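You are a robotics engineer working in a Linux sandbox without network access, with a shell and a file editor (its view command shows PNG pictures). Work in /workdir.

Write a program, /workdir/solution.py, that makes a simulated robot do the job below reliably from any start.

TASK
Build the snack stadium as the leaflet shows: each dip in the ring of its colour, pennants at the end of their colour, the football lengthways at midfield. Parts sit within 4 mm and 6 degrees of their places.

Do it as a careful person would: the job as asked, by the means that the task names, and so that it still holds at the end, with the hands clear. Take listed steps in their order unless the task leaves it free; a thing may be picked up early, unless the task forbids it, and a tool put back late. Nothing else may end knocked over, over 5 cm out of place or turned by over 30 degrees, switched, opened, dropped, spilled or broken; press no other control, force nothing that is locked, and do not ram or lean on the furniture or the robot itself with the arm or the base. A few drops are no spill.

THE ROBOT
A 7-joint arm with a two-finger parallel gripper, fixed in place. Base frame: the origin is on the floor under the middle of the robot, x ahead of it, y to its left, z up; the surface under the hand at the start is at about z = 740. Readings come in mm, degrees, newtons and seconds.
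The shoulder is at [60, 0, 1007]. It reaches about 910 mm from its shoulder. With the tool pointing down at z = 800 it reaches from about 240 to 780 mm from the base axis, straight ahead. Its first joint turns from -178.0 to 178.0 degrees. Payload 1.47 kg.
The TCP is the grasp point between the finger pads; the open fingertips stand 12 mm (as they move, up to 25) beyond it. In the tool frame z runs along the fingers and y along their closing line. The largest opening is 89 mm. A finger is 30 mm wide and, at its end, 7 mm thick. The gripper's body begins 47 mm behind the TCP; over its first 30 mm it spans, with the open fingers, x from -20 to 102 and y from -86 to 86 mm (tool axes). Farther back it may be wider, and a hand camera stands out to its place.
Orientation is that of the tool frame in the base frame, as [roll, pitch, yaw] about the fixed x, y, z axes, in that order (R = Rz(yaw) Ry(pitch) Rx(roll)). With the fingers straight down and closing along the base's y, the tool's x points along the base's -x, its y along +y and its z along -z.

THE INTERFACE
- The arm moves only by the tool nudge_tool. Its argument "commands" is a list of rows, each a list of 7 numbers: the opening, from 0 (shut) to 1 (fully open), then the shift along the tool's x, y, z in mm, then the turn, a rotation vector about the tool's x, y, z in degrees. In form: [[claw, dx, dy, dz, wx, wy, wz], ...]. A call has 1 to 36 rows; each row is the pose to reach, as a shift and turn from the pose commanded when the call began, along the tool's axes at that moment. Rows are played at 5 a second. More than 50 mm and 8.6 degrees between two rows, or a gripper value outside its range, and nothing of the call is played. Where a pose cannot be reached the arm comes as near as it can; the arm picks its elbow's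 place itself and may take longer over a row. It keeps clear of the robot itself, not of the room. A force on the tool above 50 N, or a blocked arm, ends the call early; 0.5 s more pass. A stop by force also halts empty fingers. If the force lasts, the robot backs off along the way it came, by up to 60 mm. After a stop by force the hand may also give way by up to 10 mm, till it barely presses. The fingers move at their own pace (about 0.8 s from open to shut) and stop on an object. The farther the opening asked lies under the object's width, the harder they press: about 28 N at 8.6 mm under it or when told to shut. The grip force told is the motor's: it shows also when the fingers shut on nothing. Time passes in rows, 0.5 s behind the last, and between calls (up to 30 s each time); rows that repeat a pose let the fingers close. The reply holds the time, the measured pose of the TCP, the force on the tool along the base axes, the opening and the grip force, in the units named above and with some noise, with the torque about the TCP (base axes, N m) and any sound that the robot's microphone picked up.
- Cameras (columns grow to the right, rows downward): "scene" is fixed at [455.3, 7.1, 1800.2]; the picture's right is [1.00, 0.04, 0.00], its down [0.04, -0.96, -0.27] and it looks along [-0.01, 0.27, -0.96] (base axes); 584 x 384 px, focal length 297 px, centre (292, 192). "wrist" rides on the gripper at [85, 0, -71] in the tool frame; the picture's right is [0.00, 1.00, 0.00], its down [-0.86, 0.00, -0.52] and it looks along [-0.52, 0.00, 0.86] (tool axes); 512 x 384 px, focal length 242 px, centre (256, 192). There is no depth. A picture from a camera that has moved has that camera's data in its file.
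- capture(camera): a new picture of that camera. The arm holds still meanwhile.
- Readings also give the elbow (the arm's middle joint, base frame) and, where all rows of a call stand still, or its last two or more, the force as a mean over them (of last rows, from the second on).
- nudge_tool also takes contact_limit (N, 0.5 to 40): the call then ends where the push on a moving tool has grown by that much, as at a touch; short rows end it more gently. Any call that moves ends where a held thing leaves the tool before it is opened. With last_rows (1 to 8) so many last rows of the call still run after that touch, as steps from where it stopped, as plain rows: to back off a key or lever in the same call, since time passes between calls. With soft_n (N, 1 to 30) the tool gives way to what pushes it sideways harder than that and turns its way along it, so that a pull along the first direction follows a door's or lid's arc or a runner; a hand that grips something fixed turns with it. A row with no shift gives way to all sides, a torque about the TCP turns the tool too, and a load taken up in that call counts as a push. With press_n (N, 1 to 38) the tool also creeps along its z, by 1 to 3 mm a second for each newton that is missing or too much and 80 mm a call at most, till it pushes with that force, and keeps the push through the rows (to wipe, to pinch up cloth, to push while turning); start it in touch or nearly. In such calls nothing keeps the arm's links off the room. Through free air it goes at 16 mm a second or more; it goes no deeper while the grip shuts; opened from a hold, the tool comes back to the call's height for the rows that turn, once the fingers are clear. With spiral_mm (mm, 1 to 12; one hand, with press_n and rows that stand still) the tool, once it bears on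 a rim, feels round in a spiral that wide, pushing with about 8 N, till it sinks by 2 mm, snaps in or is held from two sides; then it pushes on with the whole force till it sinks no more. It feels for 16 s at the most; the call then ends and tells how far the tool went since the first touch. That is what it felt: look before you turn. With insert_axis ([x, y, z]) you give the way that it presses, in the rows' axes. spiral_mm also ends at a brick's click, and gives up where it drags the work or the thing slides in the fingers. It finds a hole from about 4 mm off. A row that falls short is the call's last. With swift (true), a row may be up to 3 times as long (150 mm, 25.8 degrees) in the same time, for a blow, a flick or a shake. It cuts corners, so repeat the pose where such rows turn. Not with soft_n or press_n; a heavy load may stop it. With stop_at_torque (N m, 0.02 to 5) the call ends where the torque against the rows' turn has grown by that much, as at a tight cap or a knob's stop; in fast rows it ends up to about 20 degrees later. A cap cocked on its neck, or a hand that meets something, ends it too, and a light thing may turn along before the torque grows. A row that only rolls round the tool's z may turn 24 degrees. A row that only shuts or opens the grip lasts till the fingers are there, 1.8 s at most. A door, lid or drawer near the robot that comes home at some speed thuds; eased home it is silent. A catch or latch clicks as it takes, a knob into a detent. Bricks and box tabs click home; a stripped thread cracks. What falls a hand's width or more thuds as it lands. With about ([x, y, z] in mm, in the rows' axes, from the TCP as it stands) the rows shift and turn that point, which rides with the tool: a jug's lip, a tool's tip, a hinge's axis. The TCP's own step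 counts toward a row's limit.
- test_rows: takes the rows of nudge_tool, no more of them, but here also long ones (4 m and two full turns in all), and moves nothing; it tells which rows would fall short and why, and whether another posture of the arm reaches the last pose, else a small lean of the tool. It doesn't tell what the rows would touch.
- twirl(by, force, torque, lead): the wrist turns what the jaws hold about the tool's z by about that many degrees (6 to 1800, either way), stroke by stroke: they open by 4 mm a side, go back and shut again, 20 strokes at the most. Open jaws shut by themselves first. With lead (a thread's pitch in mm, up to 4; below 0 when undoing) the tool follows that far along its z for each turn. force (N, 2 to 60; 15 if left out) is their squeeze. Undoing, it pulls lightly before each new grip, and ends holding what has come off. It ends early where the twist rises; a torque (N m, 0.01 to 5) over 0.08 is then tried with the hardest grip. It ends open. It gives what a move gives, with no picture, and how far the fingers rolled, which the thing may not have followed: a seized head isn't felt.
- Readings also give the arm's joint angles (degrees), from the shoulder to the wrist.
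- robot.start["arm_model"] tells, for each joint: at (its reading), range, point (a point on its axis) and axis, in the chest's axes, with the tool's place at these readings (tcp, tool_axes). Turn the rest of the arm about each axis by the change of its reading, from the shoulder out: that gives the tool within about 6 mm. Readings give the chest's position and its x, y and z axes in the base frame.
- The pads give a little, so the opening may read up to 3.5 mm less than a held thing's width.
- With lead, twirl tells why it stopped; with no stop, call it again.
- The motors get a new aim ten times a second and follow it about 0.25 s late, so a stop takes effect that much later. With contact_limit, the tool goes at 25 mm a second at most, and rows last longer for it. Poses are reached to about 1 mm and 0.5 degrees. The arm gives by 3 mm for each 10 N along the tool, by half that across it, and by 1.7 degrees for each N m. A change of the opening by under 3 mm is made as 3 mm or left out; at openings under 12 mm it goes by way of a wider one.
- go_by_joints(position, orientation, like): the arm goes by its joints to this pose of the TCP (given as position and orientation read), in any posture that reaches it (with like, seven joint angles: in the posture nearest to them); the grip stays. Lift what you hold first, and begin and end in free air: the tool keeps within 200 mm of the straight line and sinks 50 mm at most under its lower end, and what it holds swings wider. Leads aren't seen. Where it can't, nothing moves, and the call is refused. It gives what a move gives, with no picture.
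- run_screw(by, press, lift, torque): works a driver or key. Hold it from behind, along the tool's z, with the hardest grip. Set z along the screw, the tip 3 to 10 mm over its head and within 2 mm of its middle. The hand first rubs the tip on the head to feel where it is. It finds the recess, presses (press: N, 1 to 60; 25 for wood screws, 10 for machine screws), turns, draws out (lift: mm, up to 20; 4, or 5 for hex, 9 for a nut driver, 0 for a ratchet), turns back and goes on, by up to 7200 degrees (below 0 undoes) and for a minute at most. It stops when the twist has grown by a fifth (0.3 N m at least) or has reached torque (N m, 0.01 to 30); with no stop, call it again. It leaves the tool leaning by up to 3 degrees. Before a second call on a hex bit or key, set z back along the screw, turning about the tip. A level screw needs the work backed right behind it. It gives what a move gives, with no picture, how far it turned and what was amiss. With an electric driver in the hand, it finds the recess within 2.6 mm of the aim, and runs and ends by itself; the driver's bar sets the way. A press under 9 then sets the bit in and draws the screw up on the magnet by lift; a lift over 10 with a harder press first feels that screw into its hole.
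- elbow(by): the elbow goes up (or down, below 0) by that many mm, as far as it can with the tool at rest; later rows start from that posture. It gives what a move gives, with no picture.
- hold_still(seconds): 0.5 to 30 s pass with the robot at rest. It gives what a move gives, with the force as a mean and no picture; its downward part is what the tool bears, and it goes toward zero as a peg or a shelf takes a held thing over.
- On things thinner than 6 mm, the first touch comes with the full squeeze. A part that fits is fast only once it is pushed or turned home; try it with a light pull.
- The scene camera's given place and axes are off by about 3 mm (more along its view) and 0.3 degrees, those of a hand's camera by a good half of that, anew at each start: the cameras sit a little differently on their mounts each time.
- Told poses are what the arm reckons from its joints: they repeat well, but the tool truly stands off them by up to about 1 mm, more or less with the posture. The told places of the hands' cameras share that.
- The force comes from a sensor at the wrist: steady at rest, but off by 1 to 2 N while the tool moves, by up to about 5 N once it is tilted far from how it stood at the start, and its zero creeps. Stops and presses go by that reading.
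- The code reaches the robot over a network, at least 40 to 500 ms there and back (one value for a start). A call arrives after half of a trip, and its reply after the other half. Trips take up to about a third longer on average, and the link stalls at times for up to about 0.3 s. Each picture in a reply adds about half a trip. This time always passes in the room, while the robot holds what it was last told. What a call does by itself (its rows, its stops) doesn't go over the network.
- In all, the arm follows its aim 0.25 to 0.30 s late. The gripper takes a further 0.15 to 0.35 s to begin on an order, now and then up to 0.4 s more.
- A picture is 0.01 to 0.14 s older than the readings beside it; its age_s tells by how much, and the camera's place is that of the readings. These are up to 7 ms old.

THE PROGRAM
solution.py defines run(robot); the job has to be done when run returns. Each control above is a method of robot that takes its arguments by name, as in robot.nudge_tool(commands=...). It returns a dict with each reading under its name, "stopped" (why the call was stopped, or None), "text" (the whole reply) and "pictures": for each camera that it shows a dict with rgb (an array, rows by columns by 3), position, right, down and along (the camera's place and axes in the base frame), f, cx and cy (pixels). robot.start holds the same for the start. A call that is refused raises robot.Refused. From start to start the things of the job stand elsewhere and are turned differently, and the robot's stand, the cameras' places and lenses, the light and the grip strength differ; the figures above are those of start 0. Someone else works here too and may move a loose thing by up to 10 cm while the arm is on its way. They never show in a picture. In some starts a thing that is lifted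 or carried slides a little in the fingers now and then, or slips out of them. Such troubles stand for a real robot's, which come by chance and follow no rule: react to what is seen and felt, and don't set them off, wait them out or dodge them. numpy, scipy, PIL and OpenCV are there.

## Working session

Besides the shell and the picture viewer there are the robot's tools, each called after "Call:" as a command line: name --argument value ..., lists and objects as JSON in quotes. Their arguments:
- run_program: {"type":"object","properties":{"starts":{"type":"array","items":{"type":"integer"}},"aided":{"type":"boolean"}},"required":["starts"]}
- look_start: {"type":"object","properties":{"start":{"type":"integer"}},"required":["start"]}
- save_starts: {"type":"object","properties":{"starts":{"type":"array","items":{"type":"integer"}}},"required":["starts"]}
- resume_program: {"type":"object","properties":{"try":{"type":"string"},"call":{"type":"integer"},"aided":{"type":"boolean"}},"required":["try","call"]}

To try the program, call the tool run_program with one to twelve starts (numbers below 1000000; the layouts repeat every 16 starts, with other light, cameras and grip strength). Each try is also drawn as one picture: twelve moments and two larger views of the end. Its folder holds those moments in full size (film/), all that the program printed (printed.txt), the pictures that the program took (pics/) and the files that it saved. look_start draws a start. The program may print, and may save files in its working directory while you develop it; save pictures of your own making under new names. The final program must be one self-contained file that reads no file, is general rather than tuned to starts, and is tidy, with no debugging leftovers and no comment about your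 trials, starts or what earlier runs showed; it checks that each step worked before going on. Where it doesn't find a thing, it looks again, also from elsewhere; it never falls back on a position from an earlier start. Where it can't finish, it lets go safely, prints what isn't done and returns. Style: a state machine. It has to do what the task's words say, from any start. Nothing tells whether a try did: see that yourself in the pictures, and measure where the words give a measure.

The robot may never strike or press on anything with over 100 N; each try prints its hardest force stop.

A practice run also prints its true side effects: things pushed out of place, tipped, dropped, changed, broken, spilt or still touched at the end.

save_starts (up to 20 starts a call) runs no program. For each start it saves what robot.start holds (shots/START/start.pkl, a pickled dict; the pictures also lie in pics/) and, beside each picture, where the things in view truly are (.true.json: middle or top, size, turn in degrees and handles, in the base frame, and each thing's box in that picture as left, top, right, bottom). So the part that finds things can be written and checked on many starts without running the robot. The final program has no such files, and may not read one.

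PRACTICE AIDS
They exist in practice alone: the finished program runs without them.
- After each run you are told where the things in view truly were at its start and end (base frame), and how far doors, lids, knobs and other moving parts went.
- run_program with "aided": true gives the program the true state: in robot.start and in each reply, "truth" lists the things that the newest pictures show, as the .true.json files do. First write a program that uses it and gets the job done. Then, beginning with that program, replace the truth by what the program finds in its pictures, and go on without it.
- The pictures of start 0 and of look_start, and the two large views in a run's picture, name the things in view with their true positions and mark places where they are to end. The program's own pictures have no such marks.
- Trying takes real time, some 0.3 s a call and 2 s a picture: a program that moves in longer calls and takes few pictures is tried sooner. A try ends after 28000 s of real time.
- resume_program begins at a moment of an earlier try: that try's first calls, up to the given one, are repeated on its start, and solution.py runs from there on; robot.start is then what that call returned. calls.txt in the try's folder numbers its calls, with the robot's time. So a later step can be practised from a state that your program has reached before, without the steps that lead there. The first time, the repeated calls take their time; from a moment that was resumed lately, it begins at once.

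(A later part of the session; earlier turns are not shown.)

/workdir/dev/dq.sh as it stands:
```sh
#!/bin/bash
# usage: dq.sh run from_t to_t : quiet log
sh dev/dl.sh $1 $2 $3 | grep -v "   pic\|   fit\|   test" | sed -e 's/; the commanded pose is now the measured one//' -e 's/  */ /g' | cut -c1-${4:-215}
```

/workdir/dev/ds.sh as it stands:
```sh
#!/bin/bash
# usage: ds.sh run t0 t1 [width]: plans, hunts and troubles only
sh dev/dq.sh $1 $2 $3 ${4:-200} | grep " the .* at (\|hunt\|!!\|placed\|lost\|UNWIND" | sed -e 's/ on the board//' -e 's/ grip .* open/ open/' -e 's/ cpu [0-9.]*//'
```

```bash
cd /workdir && for s in 25 29 30 32 33; do echo == $s; awk '/INSPECT call/{c++} c==1' runs/045_start$s/debug.txt | grep -v "pic \|test:" | head -34 | grep "fit\|INSPECT" | sed -e 's/  */ /g' -e 's/^ *[0-9.]* fit //' | awk '{printf "%s; ", $0} END{print ""}' | sed -e 's/ *\[ */[/g' -e 's/ [-0-9.]* [-0-9.]* [-0-9.]* *\]/]/g' | cut -c1-1300; done; sh dev/ds.sh 045_start32 1150 1700 150 | head -20
```

```text
== 25
1068.4 INSPECT call 500; board s0.87 p0.65 n143[-0.39 -0.57 -0.08]; board s0.83 p0.70 n135[-0.05 -0.49 -0.08]; board s0.78 p0.70 n144[1.14 -0.76 -0.07]; board s0.86 p0.71 n144[1.7 -0.95 -0.1]; long wall s0.93 p0.86 n1118[0. 0.06 -0.]; long wall s0.70 p0.90 n848[-0.24 -0.45 0.43]; short wall s0.85 p0.63 n685[0. 0.89 1.83]; short wall s0.79 p0.89 n688[-0.01 -0.98 1.62]; goal post s0.71 p0.76 n1113[1.11 1.08 0.52]; goal post s0.65 p0.84 n1116[-0.31 -0.55 1.1]; scoreboard s0.77 p0.71 n655[0.48 -1.4 -0.53]; blue pennant s0.63 p0.64 n399[-0.77 0.33 0.39]; orange pennant s0.75 p0.73 n355[0.17 -0.45 0.13]; orange pennant s0.63 p0.61 n319[-0.14 0.15 -0.32]; blue pennant s0.64 p0.88 n325[-1.84 -0.23 -0.22]; tower s0.75 p0.82 n671[0.74 0.63 -0.33]; tower s0.53 p0.67 n733[-0.12 -2.12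 0.01]; tower s0.58 p0.72 n739[0.39 0.02 0.38]; tower s0.71 p0.79 n692[-0.59 -0.55 -0.16]; football s0.91 p0.81 n224[-1.32 -0.33 0.29]; red dip s0.47 p0.80 n636[-1.61 -1.09 -0.06]; green dip s0.51 p0.75 n638[-0.15 0.29 0.25]; yellow dip s0.68 p0.82 n660[0.46 -0.62 0.39]; white dip s0.61 p0.89 n659[0.27 0.8 0.46]; 
== 29
1412.7 INSPECT call 683; board s1.00 p0.84 n142[0.38 -0.36 -0.04]; board s1.00 p0.84 n135[-0.12 -0.21 -0.08]; board s1.00 p0.83 n146[-0.81 -0.03 -0.1]; board s1.00 p0.75 n142[-0.67 -0.25 -0.06]; long wall s0.83 p0.88 n830[-0.21 -0.16 0.24]; long wall s0.97 p0.93 n1130[0. 0.63 0.43]; short wall s0.97 p0.70 n681[0. 0.39 1.74]; short wall s0.97 p0.92 n686[-0. -0.39 1.67]; goal post s0.85 p0.81 n1108[0.01 0.23 1.07]; goal post s0.88 p0.45 n1108[0.57 1.01 0.59]; scoreboard s0.96 p0.67 n657[-0.74 -0.45 -0.12]; blue pennant s0.67 p0.69 n377[-1.27 0.1 -0.23]; orange pennant s0.84 p0.80 n323[-1.55 -0.18 0.1]; orange pennant s0.78 p0.68 n276[-0.55 0.69 0.23]; blue pennant s0.72 p0.74 n310[-1.19 -0.37 -0.04]; tower s0.78 p0.89 n812[-0.23 -0.49 0.69]; tower s0.78 p0.86 n792[-0.22 0.69 0.19]; tower s0.86 p0.93 n682[0.47 -0.02 0.05]; tower s0.86 p0.96 n705[0.31 -0.21 0.17]; football s0.98 p0.85 n224[-0.72 -0.14 0.67]; red dip s0.71 p0.74 n634[0.23 -0.8 0.21]; green dip s0.72 p0.92 n639[0.45 0.31 0.05]; yellow dip s0.82 p0.84 n650[0.27 -0.2 -0.13]; white dip s0.84 p0.87 n657[0.47 0.11 0.29]; 
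== 30
1072.9 INSPECT call 515; board s0.99 p0.59 n143[-0.54 -0.63 -0.09]; board s0.97 p0.61 n136[-0.36 -0.38 -0.09]; board s0.81 p0.63 n134[0.1 -0.63 -0.08]; board s0.96 p0.62 n132[0. -0.64 -0.09]; long wall s0.79 p0.55 n827[0. -0.13 0.46]; long wall s0.96 p0.67 n1172[0. 0.14 0.37]; short wall s0.98 p0.36 n690[0.16 2.56 -1.75]; short wall s0.91 p0.70 n742[0. -0.1 -2.12]; goal post s0.78 p0.81 n1106[-0.75 0.57 -0.44]; goal post s0.65 p0.58 n1108[1.08 0.38 0.39]; scoreboard s0.93 p0.57 n654[2.1 -0.71 -1.07]; blue pennant s0.80 p0.66 n275[0.85 0.82 -0.29]; orange pennant s0.78 p0.43 n302[-0.82 0.17 -0.58]; orange pennant s0.70 p0.66 n288[-1.35 -0.29 -0.15]; blue pennant s0.72 p0.71 n341[0.25 0.96 -0.62]; tower s0.69 p0.49 n812[0.45 0.49 -0.89]; tower s0.82 p0.48 n822[0.68 -0.53 -0.94]; tower s0.77 p0.58 n713[-0.59 2.37 -0.84]; tower s0.73 p0.50 n723[-0.29 3.07 -0.77]; football s0.93 p0.50 n224[-0.07 -0.28 0.45]; red dip s0.63 p0.74 n632[0.8 1.07 -0.41]; green dip s0.52 p0.52 n639[0.73 1.75 -0.35]; yellow dip s0.71 p0.64 n648[0.34 1.17 -0.59]; white dip s0.72 p0.46 n650[0.32 1.23 -0.51]; 
== 32
1276.6 INSPECT call 627; board s0.57 p0.80 n143[-1.71 -0.65 -0.06]; board s0.79 p0.84 n134[0.04 -1.27 -0.08]; board s0.77 p0.83 n140[-0.8 -0.61 -0.07]; board s0.62 p0.76 n143[-0.52 -0.54 -0.03]; long wall s0.80 p0.90 n838[0.01 -0.32 -0.56]; long wall s0.92 p0.87 n1141[0. 0.18 -0.33]; short wall s0.70 p0.84 n720[-0.01 1.95 -0.9]; short wall s0.77 p0.95 n698[-0. 0.59 -0.21]; goal post s0.56 p0.78 n1114[0.23 -0.19 0.1]; goal post s0.67 p0.46 n1099[-0.27 0.24 -0.28]; scoreboard s0.77 p0.48 n659[0.9 -1.02 -1.09]; blue pennant s0.65 p0.77 n351[0.06 1. -0.17]; orange pennant s0.53 p0.79 n362[-0.92 0.9 -0.48]; orange pennant s0.77 p0.85 n268[-0.29 0.43 -0.5]; blue pennant s0.59 p0.76 n273[0.78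 0.57 -0.27]; tower s0.56 p0.55 n830[-0.44 3.33 -0.06]; tower s0.62 p0.81 n690[0.26 -0.69 -0.75]; tower s0.60 p0.60 n665[-0.79 1.64 0.02]; tower s0.45 p0.72 n836[0.44 -1.26 -0.75]; football s0.94 p0.85 n224[-0.55 0.22 -0.09]; red dip s0.47 p0.77 n638[-0.78 0.29 -0.1]; green dip s0.40 p0.97 n639[-0.51 -1.04 -0.37]; yellow dip s0.57 p0.92 n650[-0.07 0.32 0.26]; white dip s0.59 p0.87 n652[0.02 0.47 0.18]; 
== 33
1165.2 INSPECT call 497; board s1.00 p0.72 n144[-0.2 -0.77 -0.08]; board s1.00 p0.74 n145[0.24 -0.68 -0.09]; board s0.99 p0.77 n145[1.22 -0.69 -0.12]; board s1.00 p0.75 n143[0.48 -0.95 -0.04]; long wall s0.99 p0.56 n1134[0. 0.61 -0.4]; long wall s0.86 p0.60 n851[0. 0.12 0.88]; short wall s0.79 p0.54 n722[-0. 0.71 1.87]; short wall s0.97 p0.68 n721[-0. -1.05 2.68]; goal post s0.81 p0.35 n1113[1.05 -0.3 1.62]; goal post s0.74 p0.31 n1110[-0.44 0.07 1.15]; scoreboard s0.93 p0.35 n659[0.23 -0.06 -0.23]; blue pennant s0.88 p0.67 n371[-1.53 0.66 0.29]; orange pennant s0.91 p0.74 n339[-0.93 -0.09 -0.31]; orange pennant s0.77 p0.61 n262[-1.74 0.84 -0.36]; blue pennant s0.81 p0.82 n271[-1.54 -0.65 -0.03]; tower s0.78 p0.77 n807[-0.73 0.32 0.57]; tower s0.81 p0.84 n694[0.7 0.1 -0.13]; tower s0.85 p0.77 n840[-0.46 -0.29 0.33]; tower s0.82 p0.69 n711[0.43 0.69 0.12]; football s0.97 p0.65 n224[-0.96 -0.07 0.33]; red dip s0.76 p0.71 n639[0.28 -0.55 -0.03]; green dip s0.73 p0.83 n638[0.36 0.94 0.06]; yellow dip s0.82 p0.65 n653[0.42 -0.13 -0.09]; white dip s0.84 p0.65 n651[0.48 0.51 0.22]; 
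1184.5 placed blue pennant [-0.1 0.14 -0.07 -0.09 0.08 -0.13] OK
1184.5 the orange pennant at (150, -110) cost 0.5 open 32/32 at [ 0. 0. 79.] w 12 back 0 0 pick [ 31. 570. 88
1228.9 placed orange pennant [-1.06 -0.2 0.09 -0.04 -0.01 -0.05] OK
1228.9 the orange pennant at (150, 110) cost 1.0 open 32/32 at [-2.08 -0. 78.82] w 12 back 0 0 pick [ 12. 691
1269.4 placed orange pennant [-1.07 -1.24 0.02 -0.07 0.03 -0.08] OK
1269.4 UNWIND call 625 [ 86 34 -64 96 22 66 63]
1299.5 UNWIND call 640 [ -4 4 66 112 -22 76 122]
1388.2 hunt red dip 25 pics 5 [370.6 419.8 770.3] u[-0. -0. 1.] marks [0.] [([371.0, 419.0, 770.0], 0)]
1436.5 UNWIND call 719 [-39 -28 88 113 8 73 98]
1525.0 hunt red dip 25 pics 5 [370.3 420.1 770.3] u[-0. -0. 1.] marks [0.] [([371.0, 419.0, 770.0], 0)]
1630.9 !! Not done: the red dip at (-62, 74)
1630.9 !! Not done: the green dip at (62, 74)
1630.9 !! Not done: the yellow dip at (-62, -74)
1630.9 !! Not done: the white dip at (62, -74)
1630.9 !! Not done: the tower at (-150, 110)
1630.9 !! Not done: the tower at (150, 110)
1630.9 !! Not done: the short wall at (-150, 0)
1630.9 !! Not done: the orange pennant at (150, 110)
```

```bash
cd /workdir && wc -l src/*.py && cat src/_head.py src/a_geometry.py src/b_shapes.py src/c_vision.py
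```

```text
    13 src/_head.py
    74 src/a_geometry.py
   329 src/b_shapes.py
   288 src/c_vision.py
   135 src/d_parts.py
   111 src/e_hunt.py
   210 src/e_world.py
   158 src/f_arm.py
   161 src/g_plan.py
   625 src/h_job.py
  2104 total
"""Builds the snack stadium of the leaflet."""

from contextlib import suppress
from dataclasses import dataclass, field
from enum import Enum, auto
from functools import cached_property, lru_cache
from itertools import chain, islice, product

import cv2
import numpy as np
from scipy.optimize import least_squares
from scipy.spatial import ConvexHull
from scipy.spatial.transform import Rotation
# ---------------------------------------------------------------- geometry

UP = np.array([0.0, 0.0, 1.0])
inv = np.linalg.inv
norm = np.linalg.norm


def pose(position=(0, 0, 0), rotation=np.eye(3)):
    T = np.eye(4)
    T[:3, :3], T[:3, 3] = rotation, position
    return T


def shift(x, y, z):
    return pose((x, y, z))


def turn(axis, degrees):
    return pose(rotation=Rotation.from_euler(axis, degrees, degrees=True).as_matrix())


def flat(x, y, z, yaw):
    return shift(x, y, z) @ turn("z", yaw)


def raised(T, mm):
    return shift(0, 0, mm) @ T


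def twist(step):
    """The pose of six numbers: a shift in mm and a rotation vector in degrees."""
    return pose(step[:3], Rotation.from_rotvec(step[3:], degrees=True).as_matrix())


def twists(steps):
    poses = np.tile(np.eye(4), (len(steps), 1, 1))
    poses[:, :3, :3], poses[:, :3, 3] = Rotation.from_rotvec(steps[:, 3:], degrees=True).as_matrix(), steps[:, :3]
    return poses


def untwist(T):
    return np.r_[T[:3, 3], Rotation.from_matrix(T[:3, :3]).as_rotvec(degrees=True)]


def apply(T, points):
    return np.asarray(points, float) @ T[:3, :3].T + T[:3, 3]


def unit(v):
    return v / np.maximum(norm(v, axis=-1, keepdims=True), 1e-9)


def wrap(degrees):
    return (degrees + 180) % 360 - 180


def bearing(v):
    return np.degrees(np.arctan2(v[1], v[0]))


def swing(a, b):
    """The smallest turn that takes direction a to direction b."""
    axis = np.cross(a, b)
    return twist(np.r_[0, 0, 0, unit(axis) * np.degrees(np.arctan2(norm(axis), a @ b))])


def about(point, T):
    return shift(*point) @ T @ shift(*-np.asarray(point, float))


def gap(A, B):
    """Distance in mm and angle in degrees between two poses."""
    step = untwist(inv(A) @ B)
    return norm(step[:3]), norm(step[3:])
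# ---------------------------------------------------------------- shapes

def rectangle(hx, hy, z, x=0, y=0):
    return np.array([(x + a * hx, y + b * hy, z) for a, b in ((1, 1), (-1, 1), (-1, -1), (1, -1))], float)


def circle(r, z, x=0, y=0, n=16):
    a = np.arange(n) * 2 * np.pi / n
    return np.c_[x + r * np.cos(a), y + r * np.sin(a), np.full(n, z)]


def lattice(*axes):
    return np.stack(np.meshgrid(*axes, indexing="ij"), -1).reshape(-1, len(axes)).astype(float)


def span(low, high, step):
    return np.linspace(low, high, int(np.ceil((high - low) / step)) + 1)


class Shape:
    """A rigid thing in its own frame: edges to look for, convex solids, and spots of known paint."""

    def __init__(self, spacing=2.5, **coats):
        """Coats name the paints of its surface, each with the height where it begins."""
        self.spacing, self.coats = spacing, coats
        self.points = self.directions = self.corners = np.zeros((0, 3))
        self.lathes, self.fillings, self.solids, self.spots, self.marks = [], [], [], [], []

    def edges(self, points, directions):
        self.points = np.r_[self.points, points]
        self.directions = np.r_[self.directions, unit(np.broadcast_to(directions, points.shape))]

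    def line(self, a, b):
        length = norm(b - a)
        rim = min(2.0, 0.3 * length)
        self.edges(a + unit(b - a) * span(rim, length - rim, self.spacing)[:, None], b - a)

    def loop(self, corners):
        for a, b in zip(corners, np.roll(corners, -1, 0)):
            self.line(a, b)

    def ring(self, r, z, x=0, y=0):
        points = circle(r, z, x, y, max(12, int(6.3 * r / self.spacing)))
        self.edges(points, np.cross(UP, points - (x, y, z)))

    def solid(self, *corners):
        corners = np.concatenate(corners)
        self.solids.append((corners, np.unique(ConvexHull(corners).equations.round(4), axis=0)))
        self.corners = np.r_[self.corners, corners]

    def cage(self, a, b):
        self.loop(a)
        self.loop(b)
        for p, q in zip(a, b):
            self.line(p, q)

    def box(self, hx, hy, z0, z1, x=0, y=0, edges=True):
        ends = rectangle(hx, hy, z0, x, y), rectangle(hx, hy, z1, x, y)
        self.solid(*ends)
        if edges:
            self.cage(*ends)

    def lathe(self, radii, heights, frame=np.eye(4)):
        """A convex body of revolution about the frame's z; its edges depend on the viewpoint."""
        z = span(heights[0], heights[-1], self.spacing)
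        r = np.interp(z, heights, radii)
        self.lathes.append((frame, (r[1:] + r[:-1]) / 2, (z[1:] + z[:-1]) / 2, np.diff(r) / np.diff(z)))
        self.solid(*(apply(frame, circle(0.97 * a, b, n=12)) for a, b in list(zip(radii, heights))))

    def filling(self, r, z, brim):
        """The edge of what fills a cup, which shows only against the far wall."""
        self.fillings.append((circle(r, z, n=int(6.3 * r / self.spacing)), r, brim))

    def paint(self, name, xs, ys, zs, weight=1.0):
        """Spots that show this paint, or with a negative weight spots that must not."""
        self.spots.append((name, lattice(xs, ys, zs), weight))

    def mark(self, normal, light, dark, hue=(0.3, 0.4, 0.3)):
        """Spots on one face that are light and dark in this hue; they tell apart poses with the same outline."""
        self.marks.append((np.array(normal, float), hue, light, dark))

    @cached_property
    def middle(self):
        return shift(0, 0, self.corners[:, 2].max() / 2)

    @cached_property
    def skin(self):
        """Points all over the solids' faces."""
        points = []
        for corners, _ in self.solids:
            for a, b, c in corners[ConvexHull(corners).simplices]:
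                n = int(max(norm(b - a), norm(c - a), norm(c - b)) / 6) + 1
                u, v = lattice(range(n + 1), range(n + 1)).T / n
                points.append((a + np.outer(u, b - a) + np.outer(v, c - a))[u + v < 1.001])
        points = np.concatenate(points)
        return points[np.unique(np.round(points / 3), axis=0, return_index=True)[1]]

    @cached_property
    def rests(self):
        """The turns in which it can lie on a level top, and how likely each is."""
        hull, centre = ConvexHull(self.corners), self.skin.mean(0)
        planes, face = np.unique(hull.equations.round(2), axis=0, return_inverse=True)
        a, b, c = self.corners[hull.simplices].transpose(1, 0, 2)
        normals = unit(planes[:, :3])
        feet = centre + normals * ((self.corners - centre) @ normals.T).max(0)[:, None]
        stable = (feet @ hull.equations[:, :3].T + hull.equations[:, 3]).max(1) < 0.5
        weights = np.sqrt(np.bincount(face.ravel(), norm(np.cross(b - a, c - a), axis=1)))[stable]
        return np.array([swing(normal + 1e-6, -UP) for normal in normals[stable]]), weights / weights.sum()

    def unlike(self, A, B):
        """How far the thing sticks out of itself between two poses, or its ends are apart."""
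        step = inv(A) @ B
        return max(-self.depth(apply(step, self.corners)).min(), norm(step[:3, 2] - UP) * self.middle[2, 3])

    def depth(self, points):
        """How deep each point lies inside the solids; below 0 outside."""
        return np.max([-(points @ planes[:, :3].T + planes[:, 3]).max(1) for _, planes in self.solids], 0)

    def outline(self, eye):
        """Edge points and their directions for an eye given in the thing's frame."""
        points, directions = [self.points], [self.directions]
        for frame, r, z, slope in self.lathes:
            e = apply(inv(frame), eye)
            cosine = (r + slope * (e[2] - z)) / max(np.hypot(e[0], e[1]), 1e-6)
            keep = abs(cosine) < 1
            for side in (1, -1):
                a = np.arctan2(e[1], e[0]) + side * np.arccos(cosine[keep])
                p = np.c_[r[keep] * np.cos(a), r[keep] * np.sin(a), z[keep]]
                points.append(apply(frame, p))
                directions.append(unit(np.cross(np.c_[np.cos(a), np.sin(a), -slope[keep]], e - p)) @ frame[:3, :3].T)
        for edge, r, brim in self.fillings:
            seen = edge + (eye - edge) * (brim - edge[0, 2]) / max(eye[2] - edge[0, 2], 10)
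            keep = norm(seen[:, :2], axis=1) < r
            points.append(seen[keep])
            directions.append(unit(np.cross(UP, edge[keep])))
        return np.concatenate(points), np.concatenate(directions)


DECK = 12.0
RINGS = {"red": (-62, 74), "green": (62, 74), "yellow": (-62, -74), "white": (62, -74)}
CORNERS = [(-150, 110), (150, 110), (150, -110), (-150, -110)]
GOAL_PEGS = [(-113, 0), (113, 0)]
TOWER_HEIGHT, WALL_HEIGHT, FOOTBALL_AXIS = 75.0, 58.0, 17.9


def board_shape():
    s = Shape(4)
    s.box(169.4, 129.5, 0, DECK - 0.3, edges=False)
    s.loop(rectangle(169.4, 129.5, DECK - 0.3))
    s.loop(rectangle(132.5, 39.4, DECK + 0.55))
    for colour, (x, y) in RINGS.items():
        s.solid(circle(27.5, DECK, x, y), circle(27.5, DECK + 6, x, y))
        s.paint(colour, span(x - 12, x + 12, 8), span(y - 12, y + 12, 8), [DECK], 0.5)
    for places, half, top, height in ((CORNERS, 6.05, 4.25, 30.3), (GOAL_PEGS, 5.05, 3.2, 12.4)):
        for x, y in places:
            foot, neck, head = (rectangle(w, w, DECK + z, x, y) for w, z in ((half, 0), (half, height - 3.2), (top, height)))
            s.solid(foot, neck, head)
            s.cage(foot, neck)
    s.paint("grass", span(-83, 83, 18.5), span(-30, 30, 10), [DECK])
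    s.paint("blue", [-125, -100], span(-30, 30, 6), [DECK])
    s.paint("orange", [125, 100], span(-30, 30, 6), [DECK])
    s.paint("wood", span(-120, 120, 10), [-116, 116], [DECK])
    return s


def dip_shape(colour):
    s = Shape(slate=0, **{colour: 35})
    s.lathe([22.2, 23.6], [2, 30])
    s.solid(circle(24.6, 31), circle(24.6, 35.4))
    s.ring(21.25, 0.8)
    s.ring(25, 35.5)
    s.ring(22.65, 35.5)
    s.filling(22.35, 32.9, 35.5)
    s.paint(colour, span(-12, 12, 4), span(-12, 12, 4), [35.5])
    return s


def goal_shape():
    s = Shape(lemon=0)
    s.box(13.9, 13.9, 0, 17)
    s.box(4.4, 4.4, 17, 60)
    s.box(5.9, 31.9, 60, 70)
    for y in (-29.25, 29.25):
        s.lathe([2.9, 2.9], [70, 103.2], shift(0, y, 0))
        s.ring(2.9, 103.2, 0, y)
    s.paint("lemon", [-3, 0, 3], span(-28, 28, 3), [70])
    s.paint("lemon", [-11, 11], span(-11, 11, 3), [17], 0.5)
    return s


def football_shape():
    s = Shape(brown=0)
    t = np.sin(np.linspace(-1.4, 1.4, 11))
    s.lathe(21.7 * (1 - abs(t) ** 2.23) ** 0.73, 35.45 * t, shift(0, 0, FOOTBALL_AXIS) @ turn("y", 90))
    s.paint("brown", span(-16, 16, 4), [-14, -11, 11, 14], [30], 0.6)
    s.paint("brown", [-27, -24, 24, 27], [-3, 0, 3], [28], 0.4)
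    s.mark(UP, lattice(span(-10, 10, 2), [0], [39]), lattice(span(-10, 10, 4), [-11, 11], [36]))
    return s


def tower_shape():
    def section(half, slot, z):
        side = [(half, -half, z), (half, -slot, z), (11, -slot, z), (11, slot, z), (half, slot, z)]
        return np.concatenate([apply(turn("z", a), side) for a in (0, 90, 180, 270)])

    s = Shape(slate=0)
    s.loop(section(17.35, 3.5, 0))
    s.loop(section(17.95, 3.5, TOWER_HEIGHT))
    for foot, top in zip(section(17.7, 3.9, 0), section(17.7, 3.9, TOWER_HEIGHT)):
        s.line(foot, top)
    s.ring(6.3, TOWER_HEIGHT)
    s.loop(rectangle(6.5, 6.5, 0))
    s.box(10.95, 10.95, 0.3, TOWER_HEIGHT, edges=False)
    for x, y in lattice([-10.63, 10.63], [-10.63, 10.63]):
        s.box(6.67, 6.67, 0.3, TOWER_HEIGHT, x, y, edges=False)
    s.paint("slate", [-15, -11, -8, 8, 11, 15], [-15, -11, -8, 8, 11, 15], [TOWER_HEIGHT])
    s.mark(-UP, circle(7.6, 0, n=4), rectangle(5.4, 5.4, 0))
    s.mark(UP, rectangle(5.4, 5.4, TOWER_HEIGHT), circle(5.6, TOWER_HEIGHT, n=4))
    return s


def wall_shape(half):
    s = Shape(grass=0, crowd=9, black=51, wood=57)
    s.box(half, 3, 0.3, WALL_HEIGHT - 0.3)
    s.paint("wood", span(3 - half, half - 3, 2), [0], [WALL_HEIGHT])
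    s.paint("wood", np.r_[span(-half - 20, -half - 3, 2), span(half + 3, half + 20, 2)], [0], [WALL_HEIGHT], -0.5)
    for side in (1, -1):
        s.mark((0, side, 0), *(lattice(span(-90, 90, 10), [3 * side], [z]) for z in (5, 53)), hue=(-1, 2, -1))
    return s


def scoreboard_shape():
    s = Shape(black=0)
    section = np.array([(0, 10.7, 0), (0, 10.7, 54), (0, -10.7, 54), (0, -10.7, 0),
                        (0, -3.6, 0), (0, -3.6, 13.6), (0, 3.6, 13.6), (0, 3.6, 0)])
    s.cage(section - (44.6, 0, 0), section + (44.6, 0, 0))
    s.box(44.6, 10.7, 13.6, 54, edges=False)
    for y in (-7.15, 7.15):
        s.box(44.6, 3.55, 0, 13.6, 0, y, edges=False)
    s.paint("black", span(-40, 40, 4), span(-7, 7, 3.5), [54])
    for side in (1, -1):
        s.mark((0, side, 0), *(lattice(span(-38, 38, 2), [10.7 * side], [z]) for z in (45, 9)))
    return s


def pennant_shape(colour):
    """The flag points along x."""
    s = Shape(2, wood=0, **{colour: 55})
    s.lathe([5.85, 5.85], [1, 54.6])
    s.lathe([6.05, 6.05], [54.6, 86.9])
    for r, z in ((5.85, 0.5), (6.05, 54.6), (6.05, 86.9), (4.2, 89.6)):
        s.ring(r, z)
    s.solid(circle(5.8, 86.9, n=8), circle(4.2, 89.6, n=8))
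    flag = np.array([(6, 0, 56.3), (48.8, 0, 70.2), (6, 0, 84.7)])
    s.solid(flag + (0, 1, 0), flag - (0, 1, 0))
    for y in (-1, 1):
        s.line(flag[0] + (0, y, 0), flag[1] + (0, y, 0))
        s.line(flag[1] + (0, y, 0), flag[2] + (0, y, 0))
    s.paint("wood", [-2, 0, 2], [-2, 0, 2], [89])
    s.paint(colour, span(8, 40, 2), [0], [70])
    s.paint(colour, span(8, 20, 2), [0], [64], 0.5)
    s.paint(colour, span(8, 20, 2), [0], [77], 0.5)
    return s


def holder_shape():
    s = Shape(4)
    s.box(82, 22, 0, 28)
    s.paint("wood", span(-76, 76, 6), [-16, -10, 10, 16], [28])
    s.paint("wood", span(-76, 76, 6), [-34, 34], [28], -0.3)
    s.paint("wood", [-94, 94], span(-16, 16, 4), [28], -0.3)
    return s


def rack_bay_shape():
    """The stretch of the rack that bears one wall."""
    s = Shape()
    s.box(80, 20, 0, 7.5)
    for x, y in lattice([-70, 70], [-8, 8]):
        s.box(7, 3.7, 7.5, 24, x, y)
    return s


def leaflet_shape():
    s = Shape(8)
    sheet = apply(turn("x", 60), rectangle(210, 148.5, 0, 0, 148.5))
    s.loop(sheet)
    s.solid(sheet, sheet[:2] * (1, 1, 0))
    for up in span(15, 280, 45):
        s.paint("paper", span(-195, 195, 15), [up * 0.5], [up * 0.866])
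    for up in span(15, 280, 90):
        s.paint("paper", [-235, 235], [up * 0.5], [up * 0.866], -0.5)
    s.paint("paper", span(-195, 195, 15), [-15], [0], -2)
    return s


WRIST = np.concatenate([circle(r, z, n=60) for r, z in ((100, -207), (124, -247), (100, -290))])
< truncated lines 397-435 >
...0, 1], [-1, 0]])


def tint(rgb):
    """Two ratios of colour, which light and shade hardly change, and the brightness."""
    r, g, b = np.log(np.moveaxis(np.asarray(rgb, np.float32), -1, 0).clip(0) + 15)
    return r - g, b - g, (r + g + b) / 3


def likeness(tints, paint):
    red, blue, light = tint(PAINTS[paint])
    widths = 0.07 + 0.2 * abs(red), 0.07 + 0.3 * abs(blue), 0.5 + 0.6 * np.hypot(red, blue)
    return np.exp(-0.5 * sum(((a - b) / w) ** 2 for a, b, w in zip(tints, (red, blue, light), widths)))


def told_camera(shot):
    return pose(shot["position"], Rotation.from_matrix(np.c_[shot["right"], shot["down"], shot["along"]]).as_matrix())


class Picture:
    """A picture of the wrist camera, with where camera and hand were."""

    def __init__(self, shot, camera, tool, opening):
        self.camera, self.tool = camera, tool
        self.lens = np.array([[shot["f"], 0, shot["cx"] - 0.5], [0, shot["f"], shot["cy"] - 0.5], [0, 0, 1]])
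        self.image = cv2.GaussianBlur(np.asarray(shot["rgb"], np.float32), (0, 0), 0.6)
        self.fingers = [(fingers_shape(round(opening)), tool)]
        self.clear = np.zeros(self.image.shape[:2], np.float32)
        self.clear[2:366, 2:-2] = 1
        for corners, _ in self.fingers[0][0].solids:
            cv2.fillConvexPoly(self.clear, cv2.convexHull(self.project(apply(tool, corners)).round().astype(np.int32)), 0)
        self.clear = cv2.erode(self.clear, np.ones((5, 5)))

    @property
    def eye(self):
        return self.camera[:3, 3]

    @cached_property
    def tints(self):
        return tint(self.image)

    def project(self, points):
        q = apply(inv(self.camera), points) @ self.lens.T
        return q[..., :2] / np.maximum(q[..., 2:], 1.0)

    def inside(self, uv):
        return (uv > 4).all(-1) & (uv[..., 0] < self.image.shape[1] - 5) & (uv[..., 1] < 364)

    def plan_view(self, source, corner, cell, size, z):
        """Source, laid onto a level grid at height z; columns run along x and rows along y."""
        grid = np.array([[cell, 0, corner[0]], [0, cell, corner[1]], [0, 0, z], [0, 0, 1]])
        return cv2.warpPerspective(source, self.lens @ inv(self.camera)[:3] @ grid, tuple(size),
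                                   flags=cv2.INTER_LINEAR | cv2.WARP_INVERSE_MAP)


def sample(image, uv):
    uv = uv.astype(np.float32)
    return cv2.remap(image, uv[..., 0], uv[..., 1], cv2.INTER_CUBIC, borderMode=cv2.BORDER_REPLICATE)


def hidden(points, eye, bodies, margin):
    """Which points lie behind the solids of the bodies, each grown by margin."""
    result = np.zeros(len(points), bool)
    for shape, at in bodies:
        p, e = apply(inv(at), points), apply(inv(at), eye)
        low, high = shape.corners.min(0), shape.corners.max(0)
        middle = (low + high) / 2 - e
        near = np.flatnonzero(norm(np.cross(unit(p - e), middle), axis=1) < norm(high - low) / 2 + 3)
        for _, planes in shape.solids if len(near) else ():
            a = p[near] @ planes[:, :3].T + planes[:, 3] - margin
            b = e @ planes[:, :3].T + planes[:, 3] - margin
            t = a / np.where(a == b, 1e-9, a - b)
            result[near] |= np.where(a > b, t, 0).max(1).clip(0) < np.where(a <= b, t, 1).min(1).clip(None, 1)
    return result


def visible_edges(shape, at, picture, others):
    """The thing's edge points that the picture can show: in space, in the picture, and their normals there."""
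    points, directions = shape.outline(apply(inv(at), picture.eye))
    points, directions = apply(at, points), directions @ at[:3, :3].T
    uv = picture.project(points)
    along = picture.project(points + 0.1 * directions) - uv
    keep = picture.inside(uv) & (norm(along, axis=1) * norm(points - picture.eye, axis=1) > 0.02 * picture.lens[0, 0])
    keep[keep] = ~hidden(points[keep], picture.eye, [(shape, at)], -0.2)
    keep[keep] = ~hidden(points[keep] + 3 * unit(picture.eye - points[keep]), picture.eye, others + picture.fingers, 0.7)
    return points[keep], uv[keep], unit(along[keep]) @ QUARTER


def nearest_edges(picture, uv, normals, reach):
    """Offset along each normal to the likeliest edge within reach, and that edge's strength."""
    steps = np.arange(-reach - 1, reach + 1.01, 0.5)
    across = uv[:, None] + normals[:, None] * steps[:, None]
    along = (normals @ QUARTER)[:, None]
    profile = sum(sample(picture.image, across + k * along) for k in (-1, 0, 1)) / 3
    slope = norm(profile[:, 2:] - profile[:, :-2], axis=2)
    peaks = (slope[:, 1:-1] >= slope[:, 2:]) & (slope[:, 1:-1] > slope[:, :-2])
    rank = peaks * np.sqrt(slope[:, 1:-1]) * np.exp(-0.7 * (steps[2:-2] / reach) ** 2)
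    best, rows = rank.argmax(1) + 1, np.arange(len(uv))
    a, b, c = (slope[rows, best + k] for k in (-1, 0, 1))
    return steps[best + 1] + 0.25 * (a - c) / np.minimum(a - 2 * b + c, -1e-6), b * peaks.any(1)


@lru_cache(None)
def scatter(x=0, y=0, z=0, pitch=0, yaw=0):
    """A grid of small moves that reaches this far (mm, degrees) each way."""
    steps = [span(-far, far, step) if far else [0] for far, step in ((x, 1), (y, 1), (z, 1), (0, 1), (pitch, 2), (yaw, 2))]
    return np.array([twist(step) for step in lattice(*steps)])


def seek(shape, start, pictures, moves, others=()):
    """Of the start moved by each of the moves (base frame), the pose whose edges lie best on the pictures'."""
    scores = np.zeros(len(moves))
    for picture in pictures:
        points, _, normals = visible_edges(shape, start, picture, list(others))
        if len(points) >= 25:
            chosen = slice(None, None, len(points) // 150 + 1)
            uv = picture.project(points[chosen] @ moves[:, :3, :3].transpose(0, 2, 1) + moves[:, None, :3, 3])
            across, along = (norm(sample(picture.image, uv + d) - sample(picture.image, uv - d), axis=2)
                             for d in (normals[chosen], normals[chosen] @ QUARTER))
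            scores += ((across - along).clip(0) / (across + 15)).mean(1)
    poses = moves @ start
    return poses[np.argmax(scores - 0.001 * norm(poses[:, :3, 3] - start[:3, 3], axis=1))]


@dataclass
class Fit:
    at: np.ndarray
    support: float = 0.0
    count: int = 0


def fit(shape, start, pictures, spread, others=(), frame=None, reaches=(4, 3, 2, 1.5, 1.5), prior=None):
    """Draw the thing's edges onto those in the pictures.

    Spread tells how far (mm and degrees, along and about the frame's axes) it may be from the prior pose.
    """
    prior = start if prior is None else prior
    frame = prior if frame is None else frame
    stiffness = np.diag(1 / np.square(spread))
    result = Fit(start)
    for reach in reaches:
        rows, offsets, strengths = [], [], []
        for picture in pictures:
            points, uv, normals = visible_edges(shape, result.at, picture, list(others))
            if len(points) == 0:
                continue
            offset, strength = nearest_edges(picture, uv, normals, reach)
            pull = np.stack([((picture.project(points + 0.01 * axis) - uv) * normals).sum(1) * 100 for axis in frame[:3, :3].T], 1)
            rows.append(np.c_[pull, np.radians(np.cross(apply(inv(frame), points), pull))])
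            offsets.append(offset)
            strengths.append(strength)
        if sum(map(len, rows)) < 8:
            return Fit(start)
        J, offset, strength = map(np.concatenate, (rows, offsets, strengths))
        so_far = untwist(inv(frame) @ result.at @ inv(prior) @ frame)
        trust = np.clip((strength - 2) / 12, 0, 1)
        step = np.zeros(6)
        for _ in range(6):
            weight = trust / (1 + ((offset - J @ step) / (0.3 * reach)) ** 2) ** 2 / reach ** 2 * 2
            information = J.T @ (J * weight[:, None])
            step = np.linalg.solve(information + stiffness, J.T @ (weight * offset) - stiffness @ so_far)
        good = (abs(offset - J @ step) < 0.7) * np.clip((strength - 2) / 6, 0, 1)
        result = Fit(frame @ twist(step) @ inv(frame) @ result.at, good.mean(), len(good))
    return result


def calibrate(pictures, fits):
    """How the wrist camera sits off its told place, from views of one thing out of different directions."""
    def misfit(x):
        mount, thing = twist(x[:6]), fits[0].at @ twist(x[6:])
        terms = [x[:6] / [1.5, 1.5, 1.5, 0.15, 0.15, 0.15]]
        for picture, seen in zip(pictures, fits):
            error = untwist(inv(thing) @ picture.camera @ mount @ inv(picture.camera) @ seen.at)
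            terms.append(error / [0.3, 0.3, 0.3, 0.07, 0.07, 0.05])
        return np.concatenate(terms)

    best = least_squares(misfit, np.zeros(12), loss="soft_l1", f_scale=2).x
    return twist(best[:6]), fits[0].at @ twist(best[6:])


def paint_match(shape, at, pictures, others=()):
    """How well the thing's painted spots show their paints, from 0 to 1."""
    total = weights = 0.0
    for paint, spots, weight in shape.spots:
        points, seen = apply(at, spots), []
        for picture in pictures:
            uv = picture.project(points)
            shown = picture.inside(uv) & ~hidden(points + UP, picture.eye, list(others) + picture.fingers, 0.5)
            if shown.any():
                seen.extend(likeness(tint(sample(picture.image, uv[None, shown])), paint)[0])
        if seen:
            total, weights = total + weight * np.mean(seen), weights + max(weight, 0)
    return total / max(weights, 0.1)


def mark_match(shape, at, pictures, others):
    """Above 0 where the thing's marks show as they should, below 0 where they don't; squarer and nearer views count more."""
    total = 0.0
    for picture in pictures:
        for normal, hue, *spots in shape.marks:
            spots = [apply(at, points) for points in spots]
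            sight = picture.eye - spots[0].mean(0)
            weight = (max(at[:3, :3] @ normal @ unit(sight), 0) * 250 / norm(sight)) ** 2
            shown = [points[picture.inside(picture.project(points)) & ~hidden(points + 3 * unit(sight), picture.eye, others + picture.fingers, 1)]
                     for points in spots]
            if weight > 0.02 and all(len(part) > 0.6 * len(points) for part, points in zip(shown, spots)):
                light, dark = (np.mean(np.log(sample(picture.image, picture.project(points)[None]).clip(0) + 15) @ hue) for points in shown)
                total += weight * (light - dark - 0.05)
    return total


def edge_tensor(image):
    """Each pixel's slope of colour: its direction as a doubled angle (two maps) and its squared strength."""
    gx, gy = (cv2.Sobel(image, -1, *order, scale=0.25) for order in ((1, 0), (0, 1)))
    return np.dstack([part @ np.ones(3, np.float32) for part in (gx * gx - gy * gy, 2 * gx * gy, gx * gx + gy * gy)])


class Sweep:
    """Several pictures laid onto level grids: whatever lies at a grid's height looks the same in all of them."""

    def __init__(self, pictures, middle, half, cell):
        self.pictures, self.cell = pictures, cell
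        self.corner = np.asarray(middle[:2]) - half
        self.size = np.full(2, int(2 * half / cell) + 1)
        self.levels = {}

    def cover(self, z):
        return [picture.plan_view(picture.clear, self.corner, self.cell, self.size, z) for picture in self.pictures]

    def level(self, z):
        """Edge directions as doubled angles (two maps)."""
        if z not in self.levels:
            edges, cover = np.zeros((*self.size, 2), np.float32), self.cover(z)
            for picture, weight in zip(self.pictures, cover):
                x, y, width, height = cv2.boundingRect((weight > 0).astype(np.uint8))
                if width:
                    size, window = np.array([width, height]), np.s_[y:y + height, x:x + width]
                    fine = picture.plan_view(picture.image, self.corner + self.cell * np.array([x - 0.25, y - 0.25]), self.cell / 2, 2 * size, z)
                    tensor = cv2.GaussianBlur(cv2.resize(edge_tensor(fine), tuple(size), interpolation=cv2.INTER_AREA), (3, 3), 0.6)
                    edges[window] += tensor[..., :2] * (weight[window] / (tensor[..., 2] + 150))[..., None]
            self.levels[z] = edges / (sum(cover) + 0.2)[..., None]
        return self.levels[z]

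    def painted(self, paint, z):
        cover = self.cover(z)
        views = (picture.plan_view(likeness(picture.tints, paint).astype(np.float32), self.corner, self.cell, self.size, z)
                 for picture in self.pictures)
        return sum(view * weight for view, weight in zip(views, cover)) / (sum(cover) + 0.2)

    def correlate(self, source, points, weights):
        cells = np.round(points[:, :2] / self.cell).astype(int)
        radius = abs(cells).max()
        kernel = np.zeros((2 * radius + 1,) * 2, np.float32)
        np.add.at(kernel, (cells[:, 1] + radius, cells[:, 0] + radius), weights)
        return cv2.filter2D(source.astype(np.float32), -1, kernel, borderType=cv2.BORDER_CONSTANT)

    def candidates(self, shape, rest, period, most=60):
        """The likeliest poses of a thing that lies as in rest, but anywhere and turned by up to period degrees."""
        points, directions = shape.outline(apply(inv(rest), rest[:3, 3] + 1e4 * UP))
        points, directions = apply(rest, points), directions @ rest[:3, :3].T
        eyes = circle(300, rest[2, 3] + 600, n=5)
        keep = (abs(directions[:, 2]) < 0.3) & (sum(~hidden(points, eye, [(shape, rest)], -1.5) for eye in eyes) >= 4)
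        points, doubled = points[keep], 2 * np.arctan2(directions[keep, 1], directions[keep, 0]) + np.pi
        heights = 3 * np.round(points[:, 2] / 3)
        levels, counts = np.unique(heights, return_counts=True)
        levels = levels[counts > 0.25 * counts.max()]
        paints = [(self.painted(paint, 3 * round(apply(rest, spots)[:, 2].mean() / 3)), apply(rest, spots), weight)
                  for paint, spots, weight in shape.spots]
        size = norm(points[:, :2], axis=1).max()
        yaws = span(0, period, np.degrees(2.5 * self.cell / size))[:-1] if period else [0]
        best, which = np.zeros((2, *self.size), np.float32)
        for yaw in yaws:
            turned, angles = apply(turn("z", yaw), points), doubled + 2 * np.radians(yaw)
            edge = sum(self.correlate(self.level(z)[..., k], turned[heights == z], wave(angles[heights == z]) / np.isin(heights, levels).sum())
                       for z in levels for k, wave in enumerate((np.cos, np.sin)))
            colour = sum(self.correlate(source, apply(turn("z", yaw), spots), weight / len(spots)) for source, spots, weight in paints)
            score = edge.clip(0) * colour.clip(0) / sum(max(weight, 0) for *_, weight in paints)
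            best, which = np.maximum(best, score), np.where(score > best, yaw, which)
        rows, columns = np.nonzero((best == cv2.dilate(best, np.ones((9, 9)))) & (best > 0.01))
        order = np.argsort(-best[rows, columns])[:most]
        return [(best[r, c], flat(*self.corner + self.cell * np.array([c, r]), 0, which[r, c]) @ rest)
                for r, c in zip(rows[order], columns[order])]
```

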